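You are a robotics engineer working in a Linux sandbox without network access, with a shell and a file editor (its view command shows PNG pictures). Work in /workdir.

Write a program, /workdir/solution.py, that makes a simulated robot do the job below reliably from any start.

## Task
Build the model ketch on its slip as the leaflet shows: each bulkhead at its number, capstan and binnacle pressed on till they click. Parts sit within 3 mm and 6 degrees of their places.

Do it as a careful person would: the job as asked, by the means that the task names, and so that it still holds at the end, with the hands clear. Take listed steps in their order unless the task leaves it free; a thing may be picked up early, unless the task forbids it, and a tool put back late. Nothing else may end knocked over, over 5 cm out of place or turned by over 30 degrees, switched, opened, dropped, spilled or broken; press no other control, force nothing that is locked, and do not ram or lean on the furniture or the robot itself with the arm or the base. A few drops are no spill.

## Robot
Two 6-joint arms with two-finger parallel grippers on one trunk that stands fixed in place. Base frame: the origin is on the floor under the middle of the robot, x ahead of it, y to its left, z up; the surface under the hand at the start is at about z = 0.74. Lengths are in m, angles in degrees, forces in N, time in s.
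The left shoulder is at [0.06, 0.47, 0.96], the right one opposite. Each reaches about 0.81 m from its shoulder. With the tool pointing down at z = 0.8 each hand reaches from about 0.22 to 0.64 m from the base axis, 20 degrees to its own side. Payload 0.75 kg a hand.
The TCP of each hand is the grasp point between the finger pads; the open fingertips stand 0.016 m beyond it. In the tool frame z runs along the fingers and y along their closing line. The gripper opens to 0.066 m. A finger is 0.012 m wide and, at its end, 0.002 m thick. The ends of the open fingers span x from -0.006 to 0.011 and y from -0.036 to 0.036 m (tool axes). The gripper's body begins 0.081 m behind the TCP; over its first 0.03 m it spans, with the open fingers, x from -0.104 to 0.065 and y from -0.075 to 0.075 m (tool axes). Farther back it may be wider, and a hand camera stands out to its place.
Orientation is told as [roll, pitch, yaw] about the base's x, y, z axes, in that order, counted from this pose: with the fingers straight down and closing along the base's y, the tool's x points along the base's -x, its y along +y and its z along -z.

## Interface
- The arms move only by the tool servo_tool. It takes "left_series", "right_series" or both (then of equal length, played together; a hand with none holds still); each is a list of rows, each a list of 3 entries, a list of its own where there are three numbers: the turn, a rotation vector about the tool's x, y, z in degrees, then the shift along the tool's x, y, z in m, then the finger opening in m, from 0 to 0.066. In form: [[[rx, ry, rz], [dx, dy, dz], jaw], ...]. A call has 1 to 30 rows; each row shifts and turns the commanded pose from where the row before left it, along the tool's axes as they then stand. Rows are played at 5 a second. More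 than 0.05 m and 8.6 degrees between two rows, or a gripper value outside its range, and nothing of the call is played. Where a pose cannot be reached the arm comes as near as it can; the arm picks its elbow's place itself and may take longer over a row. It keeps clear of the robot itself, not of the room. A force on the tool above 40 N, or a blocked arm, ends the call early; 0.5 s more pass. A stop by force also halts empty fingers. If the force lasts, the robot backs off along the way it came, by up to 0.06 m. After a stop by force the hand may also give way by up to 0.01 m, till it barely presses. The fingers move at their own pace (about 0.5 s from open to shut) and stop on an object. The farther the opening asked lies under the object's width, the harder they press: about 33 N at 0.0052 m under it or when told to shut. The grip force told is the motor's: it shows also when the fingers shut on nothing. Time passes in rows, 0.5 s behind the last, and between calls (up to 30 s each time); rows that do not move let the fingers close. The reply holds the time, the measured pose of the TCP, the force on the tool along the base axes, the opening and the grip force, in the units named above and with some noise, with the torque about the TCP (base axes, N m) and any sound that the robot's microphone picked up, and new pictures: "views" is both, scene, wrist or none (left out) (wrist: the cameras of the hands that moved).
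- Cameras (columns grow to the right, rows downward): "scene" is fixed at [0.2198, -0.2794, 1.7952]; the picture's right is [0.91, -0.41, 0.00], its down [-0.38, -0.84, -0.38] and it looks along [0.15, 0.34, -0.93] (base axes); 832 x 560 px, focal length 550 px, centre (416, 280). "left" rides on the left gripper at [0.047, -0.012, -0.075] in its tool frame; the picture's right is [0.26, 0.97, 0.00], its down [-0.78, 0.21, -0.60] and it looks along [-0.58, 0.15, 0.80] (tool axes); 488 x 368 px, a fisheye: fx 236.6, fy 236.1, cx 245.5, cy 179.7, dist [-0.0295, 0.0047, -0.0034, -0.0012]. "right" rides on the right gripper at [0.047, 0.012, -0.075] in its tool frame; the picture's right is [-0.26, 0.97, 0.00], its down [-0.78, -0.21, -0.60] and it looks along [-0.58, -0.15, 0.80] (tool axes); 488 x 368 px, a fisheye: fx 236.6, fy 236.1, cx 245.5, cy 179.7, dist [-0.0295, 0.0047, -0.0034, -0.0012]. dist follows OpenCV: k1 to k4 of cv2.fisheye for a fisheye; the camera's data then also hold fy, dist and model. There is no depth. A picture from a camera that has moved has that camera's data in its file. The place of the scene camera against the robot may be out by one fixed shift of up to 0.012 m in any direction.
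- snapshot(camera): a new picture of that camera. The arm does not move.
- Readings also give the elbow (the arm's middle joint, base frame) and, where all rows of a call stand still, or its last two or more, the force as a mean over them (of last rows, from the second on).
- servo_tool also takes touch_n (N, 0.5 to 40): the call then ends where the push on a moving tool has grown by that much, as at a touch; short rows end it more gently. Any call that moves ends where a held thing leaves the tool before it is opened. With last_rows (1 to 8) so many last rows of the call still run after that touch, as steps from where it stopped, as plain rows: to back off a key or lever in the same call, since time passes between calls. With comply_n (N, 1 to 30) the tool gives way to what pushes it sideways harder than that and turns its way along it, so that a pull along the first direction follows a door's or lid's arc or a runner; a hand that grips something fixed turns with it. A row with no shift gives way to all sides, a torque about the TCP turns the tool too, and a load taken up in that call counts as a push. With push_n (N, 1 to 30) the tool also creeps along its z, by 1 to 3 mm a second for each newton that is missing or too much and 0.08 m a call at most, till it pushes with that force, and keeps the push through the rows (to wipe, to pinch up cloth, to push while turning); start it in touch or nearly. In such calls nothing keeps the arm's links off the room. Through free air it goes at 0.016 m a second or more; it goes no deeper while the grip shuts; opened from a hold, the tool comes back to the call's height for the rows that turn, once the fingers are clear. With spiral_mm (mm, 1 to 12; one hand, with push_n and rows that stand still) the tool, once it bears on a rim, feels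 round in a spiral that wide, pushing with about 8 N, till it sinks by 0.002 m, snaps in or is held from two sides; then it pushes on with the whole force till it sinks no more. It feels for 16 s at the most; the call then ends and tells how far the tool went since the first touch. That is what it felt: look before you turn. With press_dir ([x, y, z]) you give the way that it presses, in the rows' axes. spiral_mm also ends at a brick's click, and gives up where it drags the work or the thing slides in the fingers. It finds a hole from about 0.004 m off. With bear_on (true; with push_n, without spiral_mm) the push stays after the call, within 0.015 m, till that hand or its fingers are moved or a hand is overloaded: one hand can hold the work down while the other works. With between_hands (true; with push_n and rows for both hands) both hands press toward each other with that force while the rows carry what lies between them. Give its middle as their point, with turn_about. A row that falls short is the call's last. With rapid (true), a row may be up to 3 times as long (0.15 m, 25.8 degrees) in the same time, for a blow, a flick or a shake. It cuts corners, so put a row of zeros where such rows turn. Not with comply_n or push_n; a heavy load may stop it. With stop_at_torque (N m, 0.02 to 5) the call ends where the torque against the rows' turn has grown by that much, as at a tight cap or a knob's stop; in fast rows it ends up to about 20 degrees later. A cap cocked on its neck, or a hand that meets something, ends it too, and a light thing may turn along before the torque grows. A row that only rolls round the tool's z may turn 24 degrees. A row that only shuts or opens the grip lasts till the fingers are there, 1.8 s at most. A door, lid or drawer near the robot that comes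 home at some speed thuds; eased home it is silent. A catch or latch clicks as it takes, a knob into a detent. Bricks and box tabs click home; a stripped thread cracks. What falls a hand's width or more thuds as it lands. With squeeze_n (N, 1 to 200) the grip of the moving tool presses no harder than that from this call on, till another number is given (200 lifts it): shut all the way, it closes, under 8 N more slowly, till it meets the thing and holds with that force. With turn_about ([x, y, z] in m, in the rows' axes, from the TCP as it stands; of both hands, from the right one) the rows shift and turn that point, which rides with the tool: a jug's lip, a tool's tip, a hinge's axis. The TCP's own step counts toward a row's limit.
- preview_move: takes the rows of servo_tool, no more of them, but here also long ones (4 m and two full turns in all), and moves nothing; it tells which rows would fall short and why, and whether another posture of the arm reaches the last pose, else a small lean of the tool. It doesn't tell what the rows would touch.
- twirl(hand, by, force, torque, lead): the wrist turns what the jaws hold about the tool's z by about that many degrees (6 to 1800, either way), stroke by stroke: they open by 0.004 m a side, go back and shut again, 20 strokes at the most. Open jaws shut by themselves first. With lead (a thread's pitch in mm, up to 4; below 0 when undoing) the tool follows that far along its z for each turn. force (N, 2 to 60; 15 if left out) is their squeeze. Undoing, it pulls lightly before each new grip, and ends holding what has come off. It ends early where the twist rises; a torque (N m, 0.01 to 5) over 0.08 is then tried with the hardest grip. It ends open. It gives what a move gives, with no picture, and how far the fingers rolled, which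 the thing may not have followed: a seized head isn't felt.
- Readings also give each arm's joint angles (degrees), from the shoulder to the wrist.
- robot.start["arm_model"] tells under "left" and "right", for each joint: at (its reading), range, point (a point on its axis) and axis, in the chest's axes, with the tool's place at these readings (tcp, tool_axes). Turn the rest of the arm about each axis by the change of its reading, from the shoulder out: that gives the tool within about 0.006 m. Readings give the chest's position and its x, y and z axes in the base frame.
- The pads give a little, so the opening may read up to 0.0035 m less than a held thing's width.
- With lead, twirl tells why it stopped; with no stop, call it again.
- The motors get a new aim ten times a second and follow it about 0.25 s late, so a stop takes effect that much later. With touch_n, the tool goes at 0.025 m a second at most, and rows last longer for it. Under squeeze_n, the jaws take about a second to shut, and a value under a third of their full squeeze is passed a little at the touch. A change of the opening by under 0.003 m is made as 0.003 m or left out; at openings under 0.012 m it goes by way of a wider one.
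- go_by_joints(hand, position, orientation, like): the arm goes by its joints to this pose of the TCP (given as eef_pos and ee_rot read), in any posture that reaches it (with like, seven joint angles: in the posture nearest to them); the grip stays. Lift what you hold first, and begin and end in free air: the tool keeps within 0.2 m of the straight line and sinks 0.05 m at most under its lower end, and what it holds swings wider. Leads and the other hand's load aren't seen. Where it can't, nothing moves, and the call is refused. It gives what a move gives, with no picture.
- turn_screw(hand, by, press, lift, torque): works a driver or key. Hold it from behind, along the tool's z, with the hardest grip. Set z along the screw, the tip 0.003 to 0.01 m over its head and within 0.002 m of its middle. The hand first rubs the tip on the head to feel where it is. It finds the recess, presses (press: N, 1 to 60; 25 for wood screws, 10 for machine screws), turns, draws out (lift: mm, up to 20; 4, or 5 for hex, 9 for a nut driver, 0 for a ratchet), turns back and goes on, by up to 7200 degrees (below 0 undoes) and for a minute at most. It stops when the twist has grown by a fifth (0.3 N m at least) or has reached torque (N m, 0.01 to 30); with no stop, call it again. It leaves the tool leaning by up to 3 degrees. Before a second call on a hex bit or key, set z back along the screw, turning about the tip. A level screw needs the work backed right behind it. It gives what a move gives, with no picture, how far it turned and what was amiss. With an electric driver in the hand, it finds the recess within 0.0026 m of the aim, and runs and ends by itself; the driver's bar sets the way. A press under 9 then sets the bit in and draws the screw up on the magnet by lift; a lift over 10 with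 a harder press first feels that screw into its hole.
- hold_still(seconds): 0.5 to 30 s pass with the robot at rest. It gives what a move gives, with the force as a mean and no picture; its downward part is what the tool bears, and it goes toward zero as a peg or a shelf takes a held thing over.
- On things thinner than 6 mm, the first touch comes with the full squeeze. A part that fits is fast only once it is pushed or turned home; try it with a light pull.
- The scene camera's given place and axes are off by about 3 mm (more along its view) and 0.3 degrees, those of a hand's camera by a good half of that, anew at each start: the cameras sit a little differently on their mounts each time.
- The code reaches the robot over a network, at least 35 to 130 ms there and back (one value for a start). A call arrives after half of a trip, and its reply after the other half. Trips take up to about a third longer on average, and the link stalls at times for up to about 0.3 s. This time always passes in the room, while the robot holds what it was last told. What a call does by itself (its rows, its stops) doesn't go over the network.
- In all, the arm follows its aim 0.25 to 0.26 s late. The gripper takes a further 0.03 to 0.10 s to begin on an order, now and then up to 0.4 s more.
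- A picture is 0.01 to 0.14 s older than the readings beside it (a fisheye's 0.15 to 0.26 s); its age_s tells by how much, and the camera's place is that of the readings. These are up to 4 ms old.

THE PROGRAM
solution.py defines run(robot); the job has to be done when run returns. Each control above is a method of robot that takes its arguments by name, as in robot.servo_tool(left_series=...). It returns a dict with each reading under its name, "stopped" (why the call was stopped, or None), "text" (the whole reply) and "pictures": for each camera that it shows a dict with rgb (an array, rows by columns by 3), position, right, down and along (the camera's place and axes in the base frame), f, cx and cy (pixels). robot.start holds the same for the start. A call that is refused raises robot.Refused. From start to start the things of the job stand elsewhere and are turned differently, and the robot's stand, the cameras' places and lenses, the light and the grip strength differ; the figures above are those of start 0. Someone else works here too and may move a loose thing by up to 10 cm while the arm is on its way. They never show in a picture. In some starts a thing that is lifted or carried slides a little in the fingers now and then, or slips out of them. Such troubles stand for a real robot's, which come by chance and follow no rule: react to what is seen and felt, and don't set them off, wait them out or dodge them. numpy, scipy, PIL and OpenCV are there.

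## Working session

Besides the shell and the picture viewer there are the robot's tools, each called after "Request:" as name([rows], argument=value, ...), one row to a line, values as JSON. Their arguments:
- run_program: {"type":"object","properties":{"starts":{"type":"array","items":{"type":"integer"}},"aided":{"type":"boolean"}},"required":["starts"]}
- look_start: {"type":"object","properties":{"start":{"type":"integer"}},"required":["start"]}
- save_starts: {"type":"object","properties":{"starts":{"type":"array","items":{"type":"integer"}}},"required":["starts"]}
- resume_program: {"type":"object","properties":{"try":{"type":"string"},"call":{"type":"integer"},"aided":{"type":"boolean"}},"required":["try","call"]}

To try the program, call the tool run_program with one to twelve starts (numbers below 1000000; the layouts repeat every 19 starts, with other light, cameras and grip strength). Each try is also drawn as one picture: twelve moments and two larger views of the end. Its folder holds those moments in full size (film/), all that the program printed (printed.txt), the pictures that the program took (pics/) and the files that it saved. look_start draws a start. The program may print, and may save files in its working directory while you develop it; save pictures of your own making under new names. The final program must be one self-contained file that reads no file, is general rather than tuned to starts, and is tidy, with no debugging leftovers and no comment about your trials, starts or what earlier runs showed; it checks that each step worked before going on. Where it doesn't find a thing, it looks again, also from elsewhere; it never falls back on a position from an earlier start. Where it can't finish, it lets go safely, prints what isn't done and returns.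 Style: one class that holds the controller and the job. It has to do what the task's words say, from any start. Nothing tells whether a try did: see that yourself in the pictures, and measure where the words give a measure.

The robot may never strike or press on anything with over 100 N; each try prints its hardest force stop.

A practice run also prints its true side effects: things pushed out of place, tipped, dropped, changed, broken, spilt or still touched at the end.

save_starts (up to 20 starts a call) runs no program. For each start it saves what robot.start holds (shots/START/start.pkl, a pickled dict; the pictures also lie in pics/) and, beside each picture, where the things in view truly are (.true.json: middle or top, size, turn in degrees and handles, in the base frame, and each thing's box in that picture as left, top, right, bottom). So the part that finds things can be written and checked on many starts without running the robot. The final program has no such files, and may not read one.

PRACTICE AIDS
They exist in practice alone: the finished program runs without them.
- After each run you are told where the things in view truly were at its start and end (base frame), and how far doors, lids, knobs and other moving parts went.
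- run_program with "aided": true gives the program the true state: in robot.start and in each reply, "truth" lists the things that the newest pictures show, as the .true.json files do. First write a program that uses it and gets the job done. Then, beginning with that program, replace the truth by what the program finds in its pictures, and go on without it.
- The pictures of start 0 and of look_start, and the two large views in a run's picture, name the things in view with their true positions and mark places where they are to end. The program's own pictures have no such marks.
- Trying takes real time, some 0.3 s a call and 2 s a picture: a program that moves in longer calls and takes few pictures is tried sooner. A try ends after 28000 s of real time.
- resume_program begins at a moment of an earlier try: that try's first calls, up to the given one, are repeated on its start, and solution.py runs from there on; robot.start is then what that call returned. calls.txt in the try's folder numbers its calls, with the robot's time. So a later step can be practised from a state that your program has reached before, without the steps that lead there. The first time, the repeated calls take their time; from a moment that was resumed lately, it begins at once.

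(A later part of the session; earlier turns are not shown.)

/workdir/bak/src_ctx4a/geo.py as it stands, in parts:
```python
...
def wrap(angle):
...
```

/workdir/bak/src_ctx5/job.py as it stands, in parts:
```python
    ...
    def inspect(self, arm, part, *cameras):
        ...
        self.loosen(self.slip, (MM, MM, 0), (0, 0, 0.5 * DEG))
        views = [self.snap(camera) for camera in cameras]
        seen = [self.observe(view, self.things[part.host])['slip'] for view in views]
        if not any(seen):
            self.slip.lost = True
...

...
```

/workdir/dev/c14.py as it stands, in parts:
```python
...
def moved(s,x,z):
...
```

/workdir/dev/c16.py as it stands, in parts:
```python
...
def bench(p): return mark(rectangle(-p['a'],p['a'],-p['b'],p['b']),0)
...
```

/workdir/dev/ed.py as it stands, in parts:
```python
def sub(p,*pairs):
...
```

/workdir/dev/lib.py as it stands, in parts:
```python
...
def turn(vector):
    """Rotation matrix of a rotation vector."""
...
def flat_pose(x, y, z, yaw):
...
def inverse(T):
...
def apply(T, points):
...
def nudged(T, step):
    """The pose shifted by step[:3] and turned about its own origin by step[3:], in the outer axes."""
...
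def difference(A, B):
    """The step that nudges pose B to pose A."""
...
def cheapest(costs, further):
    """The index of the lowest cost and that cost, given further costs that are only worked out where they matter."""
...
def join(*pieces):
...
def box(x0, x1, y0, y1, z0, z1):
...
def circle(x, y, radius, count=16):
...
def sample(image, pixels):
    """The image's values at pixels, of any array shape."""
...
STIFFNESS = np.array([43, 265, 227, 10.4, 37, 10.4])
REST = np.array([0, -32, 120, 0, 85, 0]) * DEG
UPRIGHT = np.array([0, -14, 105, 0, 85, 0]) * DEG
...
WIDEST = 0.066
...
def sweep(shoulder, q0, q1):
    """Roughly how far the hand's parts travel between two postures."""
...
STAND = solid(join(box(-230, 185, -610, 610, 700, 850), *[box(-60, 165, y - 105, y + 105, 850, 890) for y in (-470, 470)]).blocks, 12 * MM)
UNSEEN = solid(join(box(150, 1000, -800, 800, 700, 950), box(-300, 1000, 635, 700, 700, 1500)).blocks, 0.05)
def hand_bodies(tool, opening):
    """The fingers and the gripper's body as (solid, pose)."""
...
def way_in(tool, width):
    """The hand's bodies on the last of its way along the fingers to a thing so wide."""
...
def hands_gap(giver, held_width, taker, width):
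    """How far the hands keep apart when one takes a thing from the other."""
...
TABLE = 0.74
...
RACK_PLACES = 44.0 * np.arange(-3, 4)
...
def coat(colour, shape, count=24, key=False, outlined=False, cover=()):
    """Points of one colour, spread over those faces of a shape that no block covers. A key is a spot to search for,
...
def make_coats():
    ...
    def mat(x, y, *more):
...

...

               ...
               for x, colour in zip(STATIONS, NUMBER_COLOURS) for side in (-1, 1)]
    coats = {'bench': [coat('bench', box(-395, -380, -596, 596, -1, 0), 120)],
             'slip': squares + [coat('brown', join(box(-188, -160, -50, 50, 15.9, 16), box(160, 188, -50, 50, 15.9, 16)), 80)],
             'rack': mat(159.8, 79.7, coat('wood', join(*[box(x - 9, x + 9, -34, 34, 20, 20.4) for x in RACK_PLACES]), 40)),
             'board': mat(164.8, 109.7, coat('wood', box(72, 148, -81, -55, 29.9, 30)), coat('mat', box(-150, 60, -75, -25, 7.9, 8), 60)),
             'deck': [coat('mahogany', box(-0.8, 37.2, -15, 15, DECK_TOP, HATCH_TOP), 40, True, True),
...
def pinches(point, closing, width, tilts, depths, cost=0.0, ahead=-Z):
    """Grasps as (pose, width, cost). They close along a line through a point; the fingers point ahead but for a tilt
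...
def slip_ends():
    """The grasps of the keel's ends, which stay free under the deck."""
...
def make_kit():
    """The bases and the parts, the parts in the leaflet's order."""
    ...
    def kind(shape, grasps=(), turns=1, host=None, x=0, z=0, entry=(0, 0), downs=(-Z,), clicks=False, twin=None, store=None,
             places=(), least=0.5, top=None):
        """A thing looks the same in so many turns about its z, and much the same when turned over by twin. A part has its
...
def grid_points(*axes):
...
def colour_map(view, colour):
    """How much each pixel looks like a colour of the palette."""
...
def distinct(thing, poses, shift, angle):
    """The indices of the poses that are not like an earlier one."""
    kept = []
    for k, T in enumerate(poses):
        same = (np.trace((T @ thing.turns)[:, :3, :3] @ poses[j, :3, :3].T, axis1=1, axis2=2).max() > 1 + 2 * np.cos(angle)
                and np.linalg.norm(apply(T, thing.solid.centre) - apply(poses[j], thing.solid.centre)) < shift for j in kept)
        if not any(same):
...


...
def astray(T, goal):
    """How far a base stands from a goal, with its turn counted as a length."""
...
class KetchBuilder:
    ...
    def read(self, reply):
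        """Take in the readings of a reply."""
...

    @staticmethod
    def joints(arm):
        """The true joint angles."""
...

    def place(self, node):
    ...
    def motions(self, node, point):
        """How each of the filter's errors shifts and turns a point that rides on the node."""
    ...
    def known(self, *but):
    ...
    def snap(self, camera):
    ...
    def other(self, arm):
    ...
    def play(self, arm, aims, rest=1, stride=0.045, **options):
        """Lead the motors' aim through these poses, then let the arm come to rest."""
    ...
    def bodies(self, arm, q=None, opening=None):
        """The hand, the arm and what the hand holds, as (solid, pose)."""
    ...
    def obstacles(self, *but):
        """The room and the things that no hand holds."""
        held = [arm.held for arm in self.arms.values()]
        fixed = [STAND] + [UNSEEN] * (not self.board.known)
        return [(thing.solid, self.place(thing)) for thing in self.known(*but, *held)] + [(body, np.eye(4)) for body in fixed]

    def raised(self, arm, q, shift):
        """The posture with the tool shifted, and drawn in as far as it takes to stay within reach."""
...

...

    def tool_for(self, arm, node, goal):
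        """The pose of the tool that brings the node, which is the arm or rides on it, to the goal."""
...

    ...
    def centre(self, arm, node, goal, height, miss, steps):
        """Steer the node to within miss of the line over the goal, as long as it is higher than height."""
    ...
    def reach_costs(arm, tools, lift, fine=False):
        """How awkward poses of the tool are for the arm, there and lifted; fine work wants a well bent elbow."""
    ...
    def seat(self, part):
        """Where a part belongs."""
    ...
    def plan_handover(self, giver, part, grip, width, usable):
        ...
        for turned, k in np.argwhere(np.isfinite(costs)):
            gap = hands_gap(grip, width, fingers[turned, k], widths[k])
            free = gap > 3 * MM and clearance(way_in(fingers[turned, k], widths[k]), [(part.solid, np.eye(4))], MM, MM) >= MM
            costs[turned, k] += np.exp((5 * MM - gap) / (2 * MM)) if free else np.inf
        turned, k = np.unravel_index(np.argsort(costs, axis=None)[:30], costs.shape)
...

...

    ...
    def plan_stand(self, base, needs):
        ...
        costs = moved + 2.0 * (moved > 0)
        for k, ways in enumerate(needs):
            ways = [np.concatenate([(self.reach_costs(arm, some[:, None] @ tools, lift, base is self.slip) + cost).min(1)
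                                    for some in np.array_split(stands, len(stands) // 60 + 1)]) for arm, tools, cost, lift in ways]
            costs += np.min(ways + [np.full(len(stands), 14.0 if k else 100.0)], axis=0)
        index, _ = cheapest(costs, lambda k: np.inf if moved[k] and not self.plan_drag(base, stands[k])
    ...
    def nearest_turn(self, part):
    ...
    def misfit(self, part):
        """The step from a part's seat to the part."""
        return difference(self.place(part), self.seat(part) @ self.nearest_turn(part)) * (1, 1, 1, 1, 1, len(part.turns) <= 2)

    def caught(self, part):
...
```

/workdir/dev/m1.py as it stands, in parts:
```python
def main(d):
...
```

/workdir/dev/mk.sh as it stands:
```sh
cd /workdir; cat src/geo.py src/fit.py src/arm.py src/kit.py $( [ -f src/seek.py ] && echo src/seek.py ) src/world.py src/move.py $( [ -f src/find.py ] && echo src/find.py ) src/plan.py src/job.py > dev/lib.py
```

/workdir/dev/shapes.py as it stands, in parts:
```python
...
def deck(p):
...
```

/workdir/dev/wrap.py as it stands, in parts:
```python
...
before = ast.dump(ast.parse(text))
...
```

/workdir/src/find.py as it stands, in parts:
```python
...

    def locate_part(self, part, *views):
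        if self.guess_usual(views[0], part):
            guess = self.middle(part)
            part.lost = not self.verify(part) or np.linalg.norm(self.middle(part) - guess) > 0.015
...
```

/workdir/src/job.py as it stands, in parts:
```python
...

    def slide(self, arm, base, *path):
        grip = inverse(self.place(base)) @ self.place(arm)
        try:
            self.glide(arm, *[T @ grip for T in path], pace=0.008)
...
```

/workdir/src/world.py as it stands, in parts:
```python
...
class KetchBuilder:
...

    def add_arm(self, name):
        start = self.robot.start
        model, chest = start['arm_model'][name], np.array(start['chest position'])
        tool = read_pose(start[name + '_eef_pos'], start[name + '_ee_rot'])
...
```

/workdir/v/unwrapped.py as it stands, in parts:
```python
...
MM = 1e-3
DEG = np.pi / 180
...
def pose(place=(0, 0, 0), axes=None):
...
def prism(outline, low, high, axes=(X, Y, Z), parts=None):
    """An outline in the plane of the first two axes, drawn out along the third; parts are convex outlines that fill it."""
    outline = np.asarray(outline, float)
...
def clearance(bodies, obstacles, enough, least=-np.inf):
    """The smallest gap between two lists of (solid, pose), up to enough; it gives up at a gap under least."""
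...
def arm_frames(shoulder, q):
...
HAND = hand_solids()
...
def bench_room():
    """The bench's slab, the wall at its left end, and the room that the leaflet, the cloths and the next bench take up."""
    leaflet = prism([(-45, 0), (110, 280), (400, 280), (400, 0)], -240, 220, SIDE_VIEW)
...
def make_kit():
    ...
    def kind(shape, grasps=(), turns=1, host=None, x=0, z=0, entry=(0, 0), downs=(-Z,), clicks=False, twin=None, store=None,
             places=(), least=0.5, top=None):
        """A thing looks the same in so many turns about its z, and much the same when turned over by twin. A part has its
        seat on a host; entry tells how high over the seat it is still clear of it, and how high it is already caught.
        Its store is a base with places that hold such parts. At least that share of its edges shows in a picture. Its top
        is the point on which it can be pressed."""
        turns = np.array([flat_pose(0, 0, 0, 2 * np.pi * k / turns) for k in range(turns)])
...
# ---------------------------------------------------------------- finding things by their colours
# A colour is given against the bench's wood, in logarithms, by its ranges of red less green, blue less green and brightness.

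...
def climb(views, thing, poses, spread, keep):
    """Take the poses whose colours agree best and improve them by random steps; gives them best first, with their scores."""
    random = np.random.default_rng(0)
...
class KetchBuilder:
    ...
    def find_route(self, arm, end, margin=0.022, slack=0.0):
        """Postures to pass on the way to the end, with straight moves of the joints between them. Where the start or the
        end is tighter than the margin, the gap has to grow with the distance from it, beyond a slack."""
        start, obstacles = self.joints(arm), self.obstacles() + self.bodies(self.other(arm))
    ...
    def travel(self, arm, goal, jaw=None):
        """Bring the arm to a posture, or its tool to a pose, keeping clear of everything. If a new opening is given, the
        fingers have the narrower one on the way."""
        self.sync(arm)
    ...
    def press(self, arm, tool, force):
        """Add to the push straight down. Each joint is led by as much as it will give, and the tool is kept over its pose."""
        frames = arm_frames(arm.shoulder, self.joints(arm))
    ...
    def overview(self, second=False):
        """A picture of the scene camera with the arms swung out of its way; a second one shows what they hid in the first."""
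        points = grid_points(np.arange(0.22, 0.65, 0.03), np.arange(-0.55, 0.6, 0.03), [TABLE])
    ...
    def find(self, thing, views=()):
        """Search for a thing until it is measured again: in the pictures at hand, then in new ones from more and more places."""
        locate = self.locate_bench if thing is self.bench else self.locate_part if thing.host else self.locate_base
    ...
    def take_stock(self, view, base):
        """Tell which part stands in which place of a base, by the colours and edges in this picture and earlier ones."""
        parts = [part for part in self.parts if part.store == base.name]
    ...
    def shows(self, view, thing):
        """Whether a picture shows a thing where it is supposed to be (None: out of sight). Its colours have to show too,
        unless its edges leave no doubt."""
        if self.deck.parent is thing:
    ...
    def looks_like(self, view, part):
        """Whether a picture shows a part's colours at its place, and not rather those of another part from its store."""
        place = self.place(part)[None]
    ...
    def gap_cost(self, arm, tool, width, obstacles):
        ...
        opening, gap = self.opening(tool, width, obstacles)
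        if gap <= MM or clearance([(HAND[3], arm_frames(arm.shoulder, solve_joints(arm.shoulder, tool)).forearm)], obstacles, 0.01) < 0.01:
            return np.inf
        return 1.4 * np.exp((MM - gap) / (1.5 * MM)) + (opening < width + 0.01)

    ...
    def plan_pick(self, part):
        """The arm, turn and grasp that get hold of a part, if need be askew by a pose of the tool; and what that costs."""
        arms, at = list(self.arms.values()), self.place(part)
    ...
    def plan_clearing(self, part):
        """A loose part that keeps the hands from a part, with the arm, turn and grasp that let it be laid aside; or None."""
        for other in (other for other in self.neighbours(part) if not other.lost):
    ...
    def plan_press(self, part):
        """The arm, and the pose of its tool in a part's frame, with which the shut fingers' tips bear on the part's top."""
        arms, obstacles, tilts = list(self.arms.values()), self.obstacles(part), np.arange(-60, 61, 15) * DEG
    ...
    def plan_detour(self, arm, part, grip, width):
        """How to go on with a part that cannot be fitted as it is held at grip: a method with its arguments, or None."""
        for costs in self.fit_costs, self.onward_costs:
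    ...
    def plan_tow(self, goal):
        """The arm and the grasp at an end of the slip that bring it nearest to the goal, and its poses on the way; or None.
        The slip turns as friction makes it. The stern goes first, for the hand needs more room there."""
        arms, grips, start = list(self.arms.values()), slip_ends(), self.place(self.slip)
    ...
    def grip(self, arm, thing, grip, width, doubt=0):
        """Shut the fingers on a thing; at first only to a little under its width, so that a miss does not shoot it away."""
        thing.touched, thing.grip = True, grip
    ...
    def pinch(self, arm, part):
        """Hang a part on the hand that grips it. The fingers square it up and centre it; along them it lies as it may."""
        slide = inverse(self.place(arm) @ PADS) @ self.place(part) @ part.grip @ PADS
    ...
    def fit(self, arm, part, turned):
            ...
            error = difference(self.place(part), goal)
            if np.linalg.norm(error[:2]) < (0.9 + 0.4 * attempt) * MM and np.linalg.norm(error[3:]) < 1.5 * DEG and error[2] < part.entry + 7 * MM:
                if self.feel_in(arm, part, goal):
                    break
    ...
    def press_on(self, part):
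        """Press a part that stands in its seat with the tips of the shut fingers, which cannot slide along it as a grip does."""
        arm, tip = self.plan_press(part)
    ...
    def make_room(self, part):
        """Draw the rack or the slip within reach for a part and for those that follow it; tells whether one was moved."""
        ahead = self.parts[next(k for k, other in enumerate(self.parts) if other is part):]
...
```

```bash
cd /workdir/dev && cat ed.py | head -30; cat > p1.py <<'EOF'
from ed import *
sub('geo.py', '''"""An outline in the plane of the first two axes, drawn out along the third; parts are convex outlines that fill it."""''',
 '''"""An outline in the plane of the first two axes, drawn out along the third; the convex parts fill it."""''')
sub('kit.py', '''"""The bench's slab, the wall at its left end, and the room that the leaflet, the cloths and the next bench take up."""''',
 '''"""The bench's slab, the wall at its left end, and the room taken by the leaflet, the cloths and the next bench."""''',
'''        """A thing looks the same in so many turns about its z, and much the same when turned over by twin. A part has its
        seat on a host; entry tells how high over the seat it is still clear of it, and how high it is already caught.
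        Its store is a base with places that hold such parts. At least that share of its edges shows in a picture. Its top
        is the point on which it can be pressed."""''',
'''        """A thing looks the same in so many turns about its z, and much the same when turned over by twin. A part has
        its seat on a host; entry tells how high over the seat it is still clear of it, and how high it is already
        caught. Its store is a base with places that hold such parts. At least that share of its edges shows in a
        picture. Its top is the point on which it can be pressed."""''')
sub('seek.py', '''# A colour is given against the bench's wood, in logarithms, by its ranges of red less green, blue less green and brightness.''',
'''# A colour is given against the bench's wood, in logarithms, by its ranges of red less green, of blue less green and of
# brightness.''',
'''"""Take the poses whose colours agree best and improve them by random steps; gives them best first, with their scores."""''',
'''"""Improve the poses whose colours agree best by random steps; gives them best first, with their scores."""''')
sub('move.py', '''        """Postures to pass on the way to the end, with straight moves of the joints between them. Where the start or the
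        end is tighter than the margin, the gap has to grow with the distance from it, beyond a slack."""''',
'''        """Postures to pass on the way to the end, with straight moves of the joints between them. Where the start or
        the end is tighter than the margin, the gap has to grow with the distance from it, beyond a slack."""''',
'''        """Bring the arm to a posture, or its tool to a pose, keeping clear of everything. If a new opening is given, the
        fingers have the narrower one on the way."""''',
'''        """Bring the arm to a posture, or its tool to a pose, keeping clear of everything. If a new opening is given,
        the fingers have the narrower one on the way."""''',
'''"""Add to the push straight down. Each joint is led by as much as it will give, and the tool is kept over its pose."""''',
'''"""Add to the push straight down. Each joint is led by as much as it will give; the tool stays over its pose."""''')
sub('find.py', '''"""A picture of the scene camera with the arms swung out of its way; a second one shows what they hid in the first."""''',
'''"""A picture of the scene camera with the arms swung out of its way; a second one shows what they hid before."""''',
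'''"""Search for a thing until it is measured again: in the pictures at hand, then in new ones from more and more places."""''',
'''"""Search for a thing until it is measured again: in the pictures at hand, then in new ones from many places."""''',
'''"""Tell which part stands in which place of a base, by the colours and edges in this picture and earlier ones."""''',
'''"""Tell which part stands in which place of a base, by the colours and edges in all its pictures so far."""''',
'''        """Whether a picture shows a thing where it is supposed to be (None: out of sight). Its colours have to show too,
        unless its edges leave no doubt."""''',
'''        """Whether a picture shows a thing where it is supposed to be (None: out of sight). Its colours have to show
        too, unless its edges leave no doubt."""''',
'''"""Whether a picture shows a part's colours at its place, and not rather those of another part from its store."""''',
'''"""Whether a picture shows a part's colours at its place, rather than those of another part from its store."""''')
sub('plan.py', '''"""The arm, turn and grasp that get hold of a part, if need be askew by a pose of the tool; and what that costs."""''',
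'''"""The arm, turn and grasp that get hold of a part, if need be askew by a pose of the tool; and their cost."""''',
'''"""A loose part that keeps the hands from a part, with the arm, turn and grasp that let it be laid aside; or None."""''',
'''"""A loose part that keeps the hands from a part, with the arm, turn and grasp to lay it aside; or None."""''',
'''"""The arm, and the pose of its tool in a part's frame, with which the shut fingers' tips bear on the part's top."""''',
'''"""The arm, and the pose of its tool in a part's frame, with which the shut fingertips bear on its top."""''',
'''"""How to go on with a part that cannot be fitted as it is held at grip: a method with its arguments, or None."""''',
'''"""How to go on with a part that cannot be fitted as it is held: a method with its arguments, or None."""''',
'''        """The arm and the grasp at an end of the slip that bring it nearest to the goal, and its poses on the way; or None.
        The slip turns as friction makes it.''',
'''        """The arm and the grasp at an end of the slip that bring it nearest to the goal, and its poses on the way; or
        None. The slip turns as friction makes it.''',
'''        if gap <= MM or clearance([(HAND[3], arm_frames(arm.shoulder, solve_joints(arm.shoulder, tool)).forearm)], obstacles, 0.01) < 0.01:
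            return np.inf
''', '''        if gap <= MM:
            return np.inf
        forearm = arm_frames(arm.shoulder, solve_joints(arm.shoulder, tool)).forearm
        if clearance([(HAND[3], forearm)], obstacles, 0.01) < 0.01:
            return np.inf
''')
sub('job.py', '''"""Shut the fingers on a thing; at first only to a little under its width, so that a miss does not shoot it away."""''',
'''"""Shut the fingers on a thing, at first only to just under its width, so that a miss does not shoot it away."""''',
'''"""Hang a part on the hand that grips it. The fingers square it up and centre it; along them it lies as it may."""''',
'''"""Hang a part on the hand that grips it. The fingers square and centre it; along them it lies as it may."""''',
'''"""Press a part that stands in its seat with the tips of the shut fingers, which cannot slide along it as a grip does."""''',
'''"""Press a part that stands in its seat with the shut fingertips, which cannot slide along it as a grip does."""''',
'''"""Draw the rack or the slip within reach for a part and for those that follow it; tells whether one was moved."""''',
'''"""Draw the rack or the slip within reach for a part and those that follow it; tells whether one was moved."""''',
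'''            if np.linalg.norm(error[:2]) < (0.9 + 0.4 * attempt) * MM and np.linalg.norm(error[3:]) < 1.5 * DEG and error[2] < part.entry + 7 * MM:
''', '''            over = np.linalg.norm(error[:2]) < (0.9 + 0.4 * attempt) * MM and error[2] < part.entry + 7 * MM
            if over and np.linalg.norm(error[3:]) < 1.5 * DEG:
''')
EOF
PYTHONPATH=. python3 p1.py; cd ..; sh dev/final.sh; cp solution.py v/unwrapped.py; python3 dev/wrap.py solution.py; diff v/unwrapped.py solution.py | grep '^>' | cut -c3- 
```

```text
def sub(p,*pairs):
    p='/workdir/src/'+p if '/' not in p else p
    s=open(p).read()
    for a,b in zip(pairs[::2],pairs[1::2]):
        assert s.count(a)==1,(p,a,s.count(a)); s=s.replace(a,b)
    open(p,'w').write(s)
def cut(p,start,end,new):
    """replace from start (inclusive) up to end (exclusive; None = end of file)"""
    p='/workdir/src/'+p if '/' not in p else p
    s=open(p).read(); assert s.count(start)==1,(p,start,s.count(start)); i=s.index(start); j=len(s) if end is None else s.index(end,i+1)
    open(p,'w').write(s[:i]+new+s[j:])
            rows = np.concatenate([edge_rows(view, T, edges.points, edges.normal)
                                   for view, edges in zip(views, found)]) @ spread
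    finger = [hull((-17.5, (-4, 7), (0, 2.5)), (0, (-10, 10), (0, 9.5)), (30, (-24, 15), (3, 25)),
                   (46, (-29, 17), (5, 30))),
STAND = solid(join(box(-230, 185, -610, 610, 700, 850),
                   *[box(-60, 165, y - 105, y + 105, 850, 890) for y in (-470, 470)]).blocks, 12 * MM)
        pieces += [box(-151, 139.7, side * 2.91, side * 4.0, 16, 29.1),
                   box(-151, 139.7, side * 2.91, side * 18.1, 16, 17.4)]
    return join(box(-900, 900, -1200, 700, -50, 0), box(-900, 900, 592, 700, 0, 900), leaflet, cloths,
                box(-150, 400, -1200, -630, 0, 140))
    holes = [mark(circle(x, 0, r), DECK_TOP)
             for x, r in ((STERN_PIN, 2.8), (BOW_PIN, 3.4), (AFT_STEP, 5.3), (FORE_STEP, 5.3))]
                lathe([(8.2, collar - 1.4), (8.2, collar + 1.4)], count=16),
                lathe([(4.4, height), (4.4, height + 2.4)], count=16))
    faces = [(b.corners[hull.simplices], hull.equations[:, :3])
             for b in shape.blocks for hull in [ConvexHull(b.corners)]]
    return Record(colour=colour, points=points, normals=normals[face],
                  corners=corners[::len(corners) // 50 + 1], key=key,
                  outlined=outlined, area=area.sum() / 2, centre=centre, anchors=centre[None],
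                  size=np.median(np.ptp(corners, axis=0)))
        rim = [box(-x, x, side * (y - 9), side * y, 7, 8)
               for side in (-1, 1)] + [box(side * (x - 7), side * x, -y, y, 7, 8) for side in (-1, 1)]
             'slip': squares
             + [coat('brown', join(box(-188, -160, -50, 50, 15.9, 16), box(160, 188, -50, 50, 15.9, 16)), 80)],
             'rack': mat(159.8, 79.7,
                         coat('wood', join(*[box(x - 9, x + 9, -34, 34, 20, 20.4) for x in RACK_PLACES]), 40)),
             'board': mat(164.8, 109.7, coat('wood', box(72, 148, -81, -55, 29.9, 30)),
                          coat('mat', box(-150, 60, -75, -25, 7.9, 8), 60)),
        coats[f'bulkhead {k + 1}'] = [coat(colour, box(-3.1, 3.1, -12, 12, 27.7, 50), 48, True, True),
                                      coat('wood', join(*legs, *wings), 30)]
    def kind(shape, grasps=(), turns=1, host=None, x=0, z=0, entry=(0, 0), downs=(-Z,), clicks=False,
             twin=None, store=None,
                    twin=twin, store=store, places=np.array([pose(np.multiply(place, MM)) for place in places]),
                    least=least,
        grasps += pinches((0, 18, 41), X, 6, (-70, -110, -150), (6,),
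                          0.5) + pinches((0, 8, 25), Z, 50, (0, 25, -25), (1.5, -0.5), 1, -X)
        grasps = pinches((0, 0, head), Y, width, steep,
                         (11, 8, 5)) + pinches((0, 0, 2), Y, width, (0, 35, 70, 95, 120), (6, 3.5), 1, Z)
        return kind(shape, grasps, 16, 'slip', x, KEEL_TOP + DECK_TOP, (12, 6), (-Z, X, -X, Z), True,
                    pose(Z * height * MM, turn(X * np.pi)),
        grasps += [grasp for z in (70, collar - 24)
                   for grasp in pinches((0, 0, z), Y, 9.6, steep[3:], (12, 3.5), (z - 70) / 50)]
        return kind(mast_shape(height, collar), grasps, 16, 'deck', x, 56 - KEEL_TOP, (34, 24), (-X,),
                    store='board', least=0.4)
           'slip': kind(slip_shape(),
                        [g for x, w in handles for g in pinches((x, 0, 78), Y, w, both, (12, 7), abs(x) / 60)]),
           'rack': kind(rack_shape(),
                        [g for x in RACK_PLACES for g in pinches((x, 0, 17), X, 19, both, (7, 4), abs(x) / 100)],
             pinches((0, 0, 24), closing, roof, tilts + (60, 80), (12, 7))
             + pinches((0, 0, 8), closing, walls, (0, 30, 60, 90), (6,), 1, Z)]
    holds = [(6, Y, 25, (3.5, 2), 0), (6, Y, 25, (0.5,), 3)] + [(4.5, X, 47.5, (d,), 4.5 - 0.8 * d)
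                                                                for d in (5.5, 4, 2.5, 1, -0.5)]
    boat = [grasp for z, closing, width, *more in holds
            for grasp in pinches((0, 0, z), closing, width, tilts + (60,), *more)]
    kit['cabin'] = kind(cabin_shape(), house, 2, 'deck', -38, DECK_TOP, (10, 4.5), (-Z, X, Y, Z),
                        twin=flat_pose(0, 0, 0, np.pi / 2))
    return {name: dict(fields, coats=coats[name], keys=[coat for coat in coats[name] if coat.key])
            for name, fields in kit.items()}
    view.tones = np.dstack([tones[..., 0] - tones[..., 1], tones[..., 2] - tones[..., 1],
                            tones.mean(2)]).astype(np.float32)
        shown = cv2.GaussianBlur(shown, (0, 0),
                                 width) - key.outlined * (key.size < 0.1) * cv2.GaussianBlur(shown, (0, 0), 2.5 * width)
        return np.concatenate([coat_scores(views, coats, some)
                               for some in np.array_split(poses, len(poses) // 1000 + 1)])
            margin = 1.5 * MM + 0.04 * coat.size + 0.8 * np.linalg.norm(origins - view.pose[:3, 3], axis=2,
                                                                        keepdims=True) / view.focal[0]
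        same = (np.trace((T @ thing.turns)[:, :3, :3] @ poses[j, :3, :3].T, axis1=1, axis2=2).max() > 1
                + 2 * np.cos(angle)
                and np.linalg.norm(apply(T, thing.solid.centre) - apply(poses[j], thing.solid.centre)) < shift
                for j in kept)
        view.screens = [screen for arm in self.arms.values()
                        for screen in self.screens(arm, own=arm is view.camera.arm)]
                self.read(self.robot.go_by_joints(hand=arm.name, position=aim[:3, 3].tolist(),
                                                  orientation=angles.tolist(),
        return [(thing.solid, self.place(thing))
                for thing in self.known(*but, *held)] + [(body, np.eye(4)) for body in fixed]
            need = min([margin]
                       + [gap - 2 * MM + 0.2 * max(sweep(arm.shoulder, q, near) - slack, 0) for near, gap in tight])
            return [self.raised(arm, q, shift)
                    for shift in shifts] + [np.r_[q[0], folded[1:5], q[5]] for folded in (REST, UPRIGHT)]
        self.glide(arm, shifted(tool, Z * (height + 0.034) + slope * 0.027),
                   shifted(tool, Z * (height + 0.02) + slope * 0.014))
        self.play(arm, [nudged(arm.aim, 0.5 * miss - force * (motions[:, 2] / STIFFNESS) @ motions)], rest=0,
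                  stride=8 * MM)
        azimuth, rise, reach = (v.ravel()
                                for v in np.meshgrid(np.arange(0, 360, 20) * DEG, np.radians([18, 33, 50, 70]), ranges))
            r = next((r for r in rolls if clearance(self.bodies(arm, q[r, k], WIDEST), obstacles, 0.03, 0.03) >= 0.03),
                     None)
        bases = [(np.linalg.norm(self.middle(base) - point), base)
                 for base in (self.slip, self.rack, self.board) if not base.lost]
        looks = [partial(self.look, np.r_[place, TABLE + 0.03], ranges=(0.26, 0.32))
                 for place in places if self.arms['left'].calibrated]
        fits = [seek_shape(view, bench.shape, flat_pose(x, 0.05, TABLE, 0), spread)
                for x in np.arange(0.55, 0.81, 0.05)]
        fits = [seek_shape(view, thing.shape, T, play_of((0.012, 0.012, 2 * MM), Z * 2.5 * DEG), others, 2)
                for T in poses]
        self.put(base, None, flat_pose(*T[:2, 3], TABLE, yaw), (0.015, 0.015, 0.3 * MM),
                 (0.1 * DEG, 0.1 * DEG, 2 * DEG))
        rivals = [coat_scores([view], other.keys, place)[0]
                  for other in self.parts if other.store == part.store == 'rack']
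                clutter = np.max([sample(colour_map(view, colour), around) for colour in (key.colour, 'yellow')],
                                 0).mean()
                    uppermost = max(part.keys,
                                    key=lambda key: key.area * np.maximum(key.normals @ poses[0, 2, :3], 0).mean())
                    found.append((scores[0] - doubt - 0.5 * (off_board and not part.touched), view,
                                  uppermost, poses[0]))
        sunk = max(TABLE - apply(fit.pose, part.solid.points)[:, 2].min(),
                   -clearance([(part.solid, fit.pose)], solids, 0))
        return Record(arms=arms, reach=np.array([self.reach_costs(arm, tools, lift, fine) for arm in arms]),
                      tightness=tightness)
        skews = np.reshape([skew_of(tool, width, share) for tool, width in zip(tools, widths) for share in shares],
                           (-1, 80, 4, 4))
        costs = 0.3 * part.grasps.costs[k][:, None] + 1.5 * shares.any(1) + np.linalg.norm(shares * (0.9, 0.9, 3.7, 0.6,
                                                                                                     3.4), axis=1)
            index, _ = cheapest(here.reach + np.where(downward > 0.6, other.grasps.costs - 3 * downward, np.inf),
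                                here.tightness)
        return (np.abs(apply(inverse(self.place(self.bench)), points)[..., :2]) < np.subtract((0.396, 0.596),
                                                                                              margin)).all(-1)
            if any(spans[t, j] and hands_gap(poses[0, k], widths[k], poses[t, j], widths[j]) > 4 * MM
                   for t, j in farthest):
            free = gap > 3 * MM and clearance(way_in(fingers[turned, k], widths[k]), [(part.solid, np.eye(4))],
                                              MM, MM) >= MM
        taking = [self.reach_costs(taker, holds[:, None] @ fingers[turned, k] @ pose(-Z * back), 0)
                  for back in (0, 0.11)]
            first, second = [self.bodies(arm, solve_joints(arm.shoulder, tool), WIDEST)
                             for arm, tool in zip((giver, taker), tools)]
            return 0 if min(clearance(first + second, obstacles, 0.05),
                            clearance(first, second, 0.05) + 0.01) >= 0.045 else np.inf
        spots = [p for x in np.arange(0.22, 0.56, 0.03) for y in np.arange(-0.56, 0.57, 0.04)
                 for p in [np.array([x, y, TABLE])]]
        spots += [apply(self.place(self.board), (x, y, MAT * MM))
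                  for x in (-0.1, -0.05, 0, 0.05) for y in (0, 0.03, 0.06)]
        spots = np.array([flat_pose(*p, yaw)
                          for p in spots[::len(spots) // 40 + 1] for yaw in np.arange(0, 360, 30) * DEG])
            turned, k = np.nonzero((tools[..., 2, 2] < -0.5) & (np.abs(tools[..., 2, 1]) < 0.2)
                                   & np.isfinite(usable).any(0))
            retakes.append((np.where(ways < onward[:, None, None] + 1, ways, np.inf), again,
                            part.grasps.widths[k], onward))
        along = np.array([self.reach_costs(arm, path[:, None, None] @ base.grasps.poses, 0.05).max(0)
                          for arm in here.arms])
        paths = np.array([[[start @ np.linalg.matrix_power(flat_pose(x, y, 0, grip[0, 3] * y / 0.16 ** 2), k)
                            for k in range(12)]
        tools, misses = paths @ grips[:, None, None], np.reshape([astray(T, goal) for T in paths.reshape(-1, 4, 4)],
                                                                 paths.shape[:3])
                return clearance([body for back in (0, 0.02, 0.04, 0.06)
                                  for body in hand_bodies(tools[g, 0, 0] @ pose(-Z * back), 0.022)],
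            return (free(g, way * (k > 1), k - 1)
                    and keeps_clear(self.slip.solid, [start, paths[g, way, k]], things, 0.011)
        index, _ = cheapest(np.where(misses < astray(start, goal) - 5 * MM, costs, np.inf), lambda _,
                            *way: 0 if free(*way) else np.inf)
        return [thing for thing in self.known()
                if thing.parent is base or getattr(thing.parent, 'parent', None) is base]
            ways = [np.concatenate([(self.reach_costs(arm, some[:, None] @ tools, lift, base is self.slip)
                                     + cost).min(1)
                                    for some in np.array_split(stands, len(stands) // 60 + 1)])
                    for arm, tools, cost, lift in ways]
            ways.append((arm, (seat @ part.grasps.poses[:, order]).reshape(-1, 4, 4),
                         np.tile(costs[order], len(part.turns)),
        views, hull = [self.snap(camera)
                       for camera in cameras], [self.slip] + [self.deck] * (self.deck.parent is self.slip)
        return difference(self.place(part),
                          self.seat(part) @ self.nearest_turn(part)) * (1, 1, 1, 1, 1, len(part.turns) <= 2)
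            if not arm.held and clearance(self.bodies(arm), self.obstacles() + self.bodies(self.other(arm)),
                                          0.015) < 0.015:
                self.persist(arm.held, lambda part: not self.holder(part),
                             lambda part: self.set_aside(self.holder(part)), 4)
```

```bash
cd /workdir/dev && cat > p1.py <<'EOF'
from ed import *
sub('kit.py',
'''    return Record(colour=colour, points=points, normals=normals[face], corners=corners[::len(corners) // 50 + 1], key=key,
                  outlined=outlined, area=area.sum() / 2, centre=centre, anchors=centre[None], size=np.median(np.ptp(corners, axis=0)))
''', '''    return Record(colour=colour, points=points, normals=normals[face], corners=corners[::len(corners) // 50 + 1],
                  key=key, outlined=outlined, area=area.sum() / 2, centre=centre, anchors=centre[None],
                  size=np.median(np.ptp(corners, axis=0)))
''',
'''        rim = [box(-x, x, side * (y - 9), side * y, 7, 8) for side in (-1, 1)] + [box(side * (x - 7), side * x, -y, y, 7, 8) for side in (-1, 1)]
''', '''        rim = [box(-x, x, side * (y - 9), side * y, 7, 8) for side in (-1, 1)]
        rim += [box(side * (x - 7), side * x, -y, y, 7, 8) for side in (-1, 1)]
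''',
'''    coats = {'bench': [coat('bench', box(-395, -380, -596, 596, -1, 0), 120)],
             'slip': squares + [coat('brown', join(box(-188, -160, -50, 50, 15.9, 16), box(160, 188, -50, 50, 15.9, 16)), 80)],
             'rack': mat(159.8, 79.7, coat('wood', join(*[box(x - 9, x + 9, -34, 34, 20, 20.4) for x in RACK_PLACES]), 40)),
''', '''    ends = join(box(-188, -160, -50, 50, 15.9, 16), box(160, 188, -50, 50, 15.9, 16))
    ribs = join(*[box(x - 9, x + 9, -34, 34, 20, 20.4) for x in RACK_PLACES])
    coats = {'bench': [coat('bench', box(-395, -380, -596, 596, -1, 0), 120)],
             'slip': squares + [coat('brown', ends, 80)],
             'rack': mat(159.8, 79.7, coat('wood', ribs, 40)),
''',
'''    def kind(shape, grasps=(), turns=1, host=None, x=0, z=0, entry=(0, 0), downs=(-Z,), clicks=False, twin=None, store=None,
             places=(), least=0.5, top=None):
''', '''    def kind(shape, grasps=(), turns=1, host=None, x=0, z=0, entry=(0, 0), downs=(-Z,), clicks=False, twin=None,
             store=None, places=(), least=0.5, top=None):
''',
'''                    twin=twin, store=store, places=np.array([pose(np.multiply(place, MM)) for place in places]), least=least,
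                    top=Z''', '''                    twin=twin, store=store, places=np.array([pose(np.multiply(place, MM)) for place in places]),
                    least=least, top=Z''',
'''(6,), 0.5) + pinches((0, 8, 25)''', '''(6,), 0.5)
        grasps += pinches((0, 8, 25)''',
'''(11, 8, 5)) + pinches((0, 0, 2)''', '''(11, 8, 5))
        grasps += pinches((0, 0, 2)''',
''' True, pose(Z * height * MM, turn(X * np.pi)),
                    least=0.35)''', ''' clicks=True,
                    twin=pose(Z * height * MM, turn(X * np.pi)), least=0.35)''',
'''(6, Y, 25, (0.5,), 3)] + [(4.5''', '''(6, Y, 25, (0.5,), 3)]
    holds += [(4.5''')
sub('seek.py',
'''    view.tones = np.dstack([tones[..., 0] - tones[..., 1], tones[..., 2] - tones[..., 1], tones.mean(2)]).astype(np.float32)
''', '''    red, green, blue = np.moveaxis(tones, 2, 0)
    view.tones = np.dstack([red - green, blue - green, tones.mean(2)]).astype(np.float32)
''',
'''        shown = cv2.GaussianBlur(shown, (0, 0), width) - key.outlined * (key.size < 0.1) * cv2.GaussianBlur(shown, (0, 0), 2.5 * width)
''', '''        surround = key.outlined * (key.size < 0.1) * cv2.GaussianBlur(shown, (0, 0), 2.5 * width)
        shown = cv2.GaussianBlur(shown, (0, 0), width) - surround
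''',
'''            margin = 1.5 * MM + 0.04 * coat.size + 0.8 * np.linalg.norm(origins - view.pose[:3, 3], axis=2, keepdims=True) / view.focal[0]
''', '''            distance = np.linalg.norm(origins - view.pose[:3, 3], axis=2, keepdims=True)
            margin = 1.5 * MM + 0.04 * coat.size + 0.8 * distance / view.focal[0]
''',
'''    kept = []
    for k, T in enumerate(poses):
        same = (np.trace((T @ thing.turns)[:, :3, :3] @ poses[j, :3, :3].T, axis1=1, axis2=2).max() > 1 + 2 * np.cos(angle)
''', '''    kept, trace = [], 1 + 2 * np.cos(angle)
    for k, T in enumerate(poses):
        same = (np.trace((T @ thing.turns)[:, :3, :3] @ poses[j, :3, :3].T, axis1=1, axis2=2).max() > trace
''')
sub('move.py',
'''        fixed = [STAND] + [UNSEEN] * (not self.board.known)
        return [(thing.solid, self.place(thing)) for thing in self.known(*but, *held)] + [(body, np.eye(4)) for body in fixed]
''', '''        room = [(STAND, np.eye(4))] + [(UNSEEN, np.eye(4))] * (not self.board.known)
        return [(thing.solid, self.place(thing)) for thing in self.known(*but, *held)] + room
''',
'''            need = min([margin] + [gap - 2 * MM + 0.2 * max(sweep(arm.shoulder, q, near) - slack, 0) for near, gap in tight])
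''', '''            grown = [gap - 2 * MM + 0.2 * max(sweep(arm.shoulder, q, near) - slack, 0) for near, gap in tight]
            need = min([margin] + grown)
''',
'''            return [self.raised(arm, q, shift) for shift in shifts] + [np.r_[q[0], folded[1:5], q[5]] for folded in (REST, UPRIGHT)]
''', '''            folded = [np.r_[q[0], posture[1:5], q[5]] for posture in (REST, UPRIGHT)]
            return [self.raised(arm, q, shift) for shift in shifts] + folded
''',
'''    def raised(self, arm, q, shift):''', '''    @staticmethod
    def raised(arm, q, shift):''',
'''    def tool_for(self, arm, node, goal):''', '''    @staticmethod
    def tool_for(arm, node, goal):''',
'''        self.play(arm, [nudged(arm.aim, 0.5 * miss - force * (motions[:, 2] / STIFFNESS) @ motions)], rest=0, stride=8 * MM)
''', '''        give = force * (motions[:, 2] / STIFFNESS) @ motions
        self.play(arm, [nudged(arm.aim, 0.5 * miss - give)], rest=0, stride=8 * MM)
''',
'''        azimuth, rise, reach = (v.ravel() for v in np.meshgrid(np.arange(0, 360, 20) * DEG, np.radians([18, 33, 50, 70]), ranges))
''', '''        grid = np.meshgrid(np.arange(0, 360, 20) * DEG, np.radians([18, 33, 50, 70]), ranges)
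        azimuth, rise, reach = (v.ravel() for v in grid)
''',
'''            r = next((r for r in rolls if clearance(self.bodies(arm, q[r, k], WIDEST), obstacles, 0.03, 0.03) >= 0.03), None)
''', '''            clear = (r for r in rolls if clearance(self.bodies(arm, q[r, k], WIDEST), obstacles, 0.03, 0.03) >= 0.03)
            r = next(clear, None)
''')
sub('find.py',
'''                clutter = np.max([sample(colour_map(view, colour), around) for colour in (key.colour, 'yellow')], 0).mean()
''', '''                colours = [sample(colour_map(view, colour), around) for colour in (key.colour, 'yellow')]
                clutter = np.max(colours, 0).mean()
''',
'''                    uppermost = max(part.keys, key=lambda key: key.area * np.maximum(key.normals @ poses[0, 2, :3], 0).mean())
                    found.append((scores[0] - doubt - 0.5 * (off_board and not part.touched), view, uppermost, poses[0]))
''', '''                    up, score = poses[0, 2, :3], scores[0] - doubt - 0.5 * (off_board and not part.touched)
                    uppermost = max(part.keys, key=lambda key: key.area * np.maximum(key.normals @ up, 0).mean())
                    found.append((score, view, uppermost, poses[0]))
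''')
sub('plan.py',
'''        costs = 0.3 * part.grasps.costs[k][:, None] + 1.5 * shares.any(1) + np.linalg.norm(shares * (0.9, 0.9, 3.7, 0.6, 3.4), axis=1)
''', '''        costs = 0.3 * part.grasps.costs[k][:, None] + 1.5 * shares.any(1)
        costs += np.linalg.norm(shares * (0.9, 0.9, 3.7, 0.6, 3.4), axis=1)
''',
'''        return (np.abs(apply(inverse(self.place(self.bench)), points)[..., :2]) < np.subtract((0.396, 0.596), margin)).all(-1)
''', '''        offsets = apply(inverse(self.place(self.bench)), points)[..., :2]
        return (np.abs(offsets) < np.subtract((0.396, 0.596), margin)).all(-1)
''',
'''            gap = hands_gap(grip, width, fingers[turned, k], widths[k])
            free = gap > 3 * MM and clearance(way_in(fingers[turned, k], widths[k]), [(part.solid, np.eye(4))], MM, MM) >= MM
''', '''            grasp = fingers[turned, k], widths[k]
            gap = hands_gap(grip, width, *grasp)
            free = gap > 3 * MM and clearance(way_in(*grasp), [(part.solid, np.eye(4))], MM, MM) >= MM
''',
'''            return 0 if min(clearance(first + second, obstacles, 0.05), clearance(first, second, 0.05) + 0.01) >= 0.045 else np.inf
''', '''            gap = min(clearance(first + second, obstacles, 0.05), clearance(first, second, 0.05) + 0.01)
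            return 0 if gap >= 0.045 else np.inf
''',
'''        spots = [p for x in np.arange(0.22, 0.56, 0.03) for y in np.arange(-0.56, 0.57, 0.04) for p in [np.array([x, y, TABLE])]]
''', '''        spots = list(grid_points(np.arange(0.22, 0.56, 0.03), np.arange(-0.56, 0.57, 0.04), [TABLE]))
''',
'''        paths = np.array([[[start @ np.linalg.matrix_power(flat_pose(x, y, 0, grip[0, 3] * y / 0.16 ** 2), k) for k in range(12)]
                           for x, y in circle(0, 0, 0.015, 12)] for grip in grips])
        tools, misses = paths @ grips[:, None, None], np.reshape([astray(T, goal) for T in paths.reshape(-1, 4, 4)], paths.shape[:3])
''', '''        steps = np.array([[flat_pose(x, y, 0, grip[0, 3] * y / 0.16 ** 2) for x, y in circle(0, 0, 0.015, 12)]
                          for grip in grips])
        paths = start @ np.stack([np.linalg.matrix_power(steps, k) for k in range(12)], 2)
        tools = paths @ grips[:, None, None]
        misses = np.reshape([astray(T, goal) for T in paths.reshape(-1, 4, 4)], paths.shape[:3])
''',
'''                return clearance([body for back in (0, 0.02, 0.04, 0.06) for body in hand_bodies(tools[g, 0, 0] @ pose(-Z * back), 0.022)],
                                 obstacles, 3 * MM) >= 3 * MM
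''', '''                approach = [tools[g, 0, 0] @ pose(-Z * back) for back in (0, 0.02, 0.04, 0.06)]
                hand = [body for tool in approach for body in hand_bodies(tool, 0.022)]
                return clearance(hand, obstacles, 3 * MM) >= 3 * MM
''',
'''        index, _ = cheapest(np.where(misses < astray(start, goal) - 5 * MM, costs, np.inf), lambda _, *way: 0 if free(*way) else np.inf)
''', '''        index, _ = cheapest(np.where(misses < astray(start, goal) - 5 * MM, costs, np.inf),
                            lambda _, *way: 0 if free(*way) else np.inf)
''',
'''        for k, ways in enumerate(needs):
            ways = [np.concatenate([(self.reach_costs(arm, some[:, None] @ tools, lift, base is self.slip) + cost).min(1)
                                    for some in np.array_split(stands, len(stands) // 60 + 1)]) for arm, tools, cost, lift in ways]
''', '''        batches, fine = np.array_split(stands, len(stands) // 60 + 1), base is self.slip
        for k, ways in enumerate(needs):
            ways = [np.concatenate([(self.reach_costs(arm, some[:, None] @ tools, lift, fine) + cost).min(1)
                                    for some in batches]) for arm, tools, cost, lift in ways]
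''',
'''            ways.append((arm, (seat @ part.grasps.poses[:, order]).reshape(-1, 4, 4), np.tile(costs[order], len(part.turns)),
                         part.entry + 0.04))
''', '''            tools = (seat @ part.grasps.poses[:, order]).reshape(-1, 4, 4)
            ways.append((arm, tools, np.tile(costs[order], len(part.turns)), part.entry + 0.04))
''')
sub('job.py',
'''        views, hull = [self.snap(camera) for camera in cameras], [self.slip] + [self.deck] * (self.deck.parent is self.slip)
''', '''        views = [self.snap(camera) for camera in cameras]
        hull = [self.slip] + [self.deck] * (self.deck.parent is self.slip)
''',
'''        """The step from a part's seat to the part."""
        return difference(self.place(part), self.seat(part) @ self.nearest_turn(part)) * (1, 1, 1, 1, 1, len(part.turns) <= 2)
''', '''        """The step from a part's seat to the part; a round part's spin does not count."""
        step = difference(self.place(part), self.seat(part) @ self.nearest_turn(part))
        return step * (1, 1, 1, 1, 1, len(part.turns) <= 2)
''',
'''            if not arm.held and clearance(self.bodies(arm), self.obstacles() + self.bodies(self.other(arm)), 0.015) < 0.015:
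''', '''            obstacles = self.obstacles() + self.bodies(self.other(arm))
            if not arm.held and clearance(self.bodies(arm), obstacles, 0.015) < 0.015:
''')
EOF
PYTHONPATH=. python3 p1.py; cd ..; cat > dev/final.sh <<'EOF'
cd /workdir; sh dev/mk.sh; cat dev/lib.py src/main.py > solution.py; python3 dev/wrap.py solution.py
EOF
sh dev/mk.sh; cat dev/lib.py src/main.py > v/unwrapped.py; sh dev/final.sh; diff v/unwrapped.py solution.py | grep -c '^>' ; awk 'length>120' solution.py | wc -l; python3 dev/lint.py; wc solution.py; python3 - <<'EOF'
# equivalence of the rewritten data/geometry with the previous build
import numpy as np, importlib.util, sys
def load(name, files):
    src=''.join(open(f).read() for f in files); m=type(sys)(name); exec(src, m.__dict__); return m
order='geo fit arm kit seek world move find plan job'.split()
old=load('old',[f'/workdir/bak/ctx16/{n}.py' for n in order]); new=load('new',['/workdir/solution.py'])
def same(a,b,path=''):
    if isinstance(a,dict):
        assert a.keys()==b.keys(),path
        for k in a: same(a[k],b[k],path+'/'+str(k))
    elif hasattr(a,'__dict__'): same(vars(a),vars(b),path)
    elif isinstance(a,(list,tuple)):
        assert len(a)==len(b),path
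        for i,(x,y) in enumerate(zip(a,b)): same(x,y,path+'/%d'%i)
    else: assert np.array_equal(a,b),path
same(old.make_kit(),new.make_kit()); print('kit same')
g=new.slip_ends(); start=new.flat_pose(.4,.1,.74,1.2)
p0=np.array([[[start @ np.linalg.matrix_power(new.flat_pose(x, y, 0, grip[0, 3] * y / 0.16 ** 2), k) for k in range(12)] for x, y in new.circle(0, 0, 0.015, 12)] for grip in g])
steps = np.array([[new.flat_pose(x, y, 0, grip[0, 3] * y / 0.16 ** 2) for x, y in new.circle(0, 0, 0.015, 12)] for grip in g])
p1=start @ np.stack([np.linalg.matrix_power(steps, k) for k in range(12)], 2)
print(p0.shape,p1.shape,np.abs(p0-p1).max())
s0=[p for x in np.arange(0.22, 0.56, 0.03) for y in np.arange(-0.56, 0.57, 0.04) for p in [np.array([x, y, .74])]]
print(np.abs(np.array(s0)-new.grid_points(np.arange(0.22, 0.56, 0.03), np.arange(-0.56, 0.57, 0.04), [.74])).max())
EOF
grep -n -i "start [0-9]\|trial\|layout\|truth\|debug\|pickle\|open(" solution.py
```

```text
88
0
unused def __init__
unused def build
kw once borderMode
kw once rcond
kw once endpoint
kw once divide
kw once invalid
kw once indexing
kw once orientation
kw once maximize
kw once default
kw once axis1
kw once axis2
2533 lines; >120: 44 >130: 12 >140: 2 141
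no docstring: ['slip_shape', 'ranked', '__init__', 'add_arm', 'locate_part', 'slide']
  2581  17796 141880 solution.py
kit same
(14, 12, 12, 4, 4) (14, 12, 12, 4, 4) 0.0
0.0
988:        trials = scatter(thing, np.repeat(poses, 24, 0), scale * spread, random)
989:        trials[::24] = poses
990:        scores = coat_scores(views, thing.coats, trials).reshape(-1, 24)
991:        poses, scores = trials[scores.argmax(1) + 24 * np.arange(len(scores))], scores.max(1)
```

```bash
cd /workdir/dev && sed -i 's/\btrials\b/variants/g' ../src/seek.py && cat > p1.py <<'EOF'
from ed import *
sub('job.py', '''    def slide(self, arm, base, *path):
''', '''    def slide(self, arm, base, *path):
        """Slide a gripped base through these poses, release it and measure where it has got to."""
''')
sub('find.py', '''    def locate_part(self, part, *views):
''', '''    def locate_part(self, part, *views):
        """Look for a part at its usual places, then wherever the pictures suggest it; tells whether it was found."""
''')
sub('world.py', '''    def add_arm(self, name):
''', '''    def add_arm(self, name):
        """Each joint's reading has a fixed error and one that depends on the posture."""
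''')
EOF
PYTHONPATH=. python3 p1.py; cd ..; sh dev/final.sh; python3 -c "import solution; print('ok')"; rm -rf __pycache__; tail -50 solution.py; mkdir -p bak/final1 && cp src/*.py solution.py bak/final1/; df -h /workdir | tail -1; free -m | head -2
```

```text
ok
    def assemble(self, parts):
        """Mount parts in their order, until a review finds them all in their seats; tells whether they are."""
        for _ in range(3):
            if not all(self.mount(part) for part in parts):
                return False
            self.review(parts)
            if all(map(self.seated, parts)):
                return True
        return False

    def at_home(self, base):
        return not base.lost and astray(self.place(base), base.home) < 0.03

    def bring_home(self, base):
        """Do the next thing that brings a base back to where it stood; a slip with its deck on can only be towed."""
        if base.lost:
            self.find(base)
        elif self.deck.parent is not base:
            step = difference(base.home, self.place(base))
            goals = (nudged(self.place(base), step * share) for share in (1, 0.9, 0.8, 0.6, 0.4))
            self.drag(base, next((goal for goal in goals if self.plan_drag(base, goal)), base.home))
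        elif plan := self.plan_tow(base.home):
            self.tow(*plan)
        else:
            raise LookupError('no way to tow it back')

    def build(self):
        """Do the job, put the bases back and clear the hands; tells what is not done."""
        arms, bases = self.arms.values(), [self.rack, self.slip]
        if not self.persist(self.bench, lambda _: all(arm.calibrated for arm in arms), lambda _: self.survey(), 14):
            return ['nothing is built']
        if self.assemble(self.parts[:7]):
            self.persist(self.rack, self.at_home, self.bring_home, 13)
            self.assemble(self.parts[7:])
        for arm in arms:
            if arm.held:
                self.persist(arm.held, lambda part: not self.holder(part),
                             lambda part: self.set_aside(self.holder(part)), 4)
        for base in bases + [self.rack]:
            self.persist(base, self.at_home, self.bring_home, 13)
        for arm in arms:
            self.persist(self.bench, lambda _: self.resting(arm), lambda _: self.rest(arm), 4)
        return ([f'the {part.name} is not in its place' for part in self.parts if not self.seated(part)]
                + [f'the {part.name} was not heard to click' for part in self.parts if part.clicks and not part.clicked]
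                + [f'the {base.name} is not back where it stood' for base in bases if not self.at_home(base)])


def run(robot):
    undone = KetchBuilder(robot).build()
    print('Not done: ' + '; '.join(undone) if undone else 'The ketch is built.')
/dev/vda        252G   14G   68G  18% /
               total        used        free      shared  buff/cache   available
Mem:            3984         401        3140          13         692        3583
```

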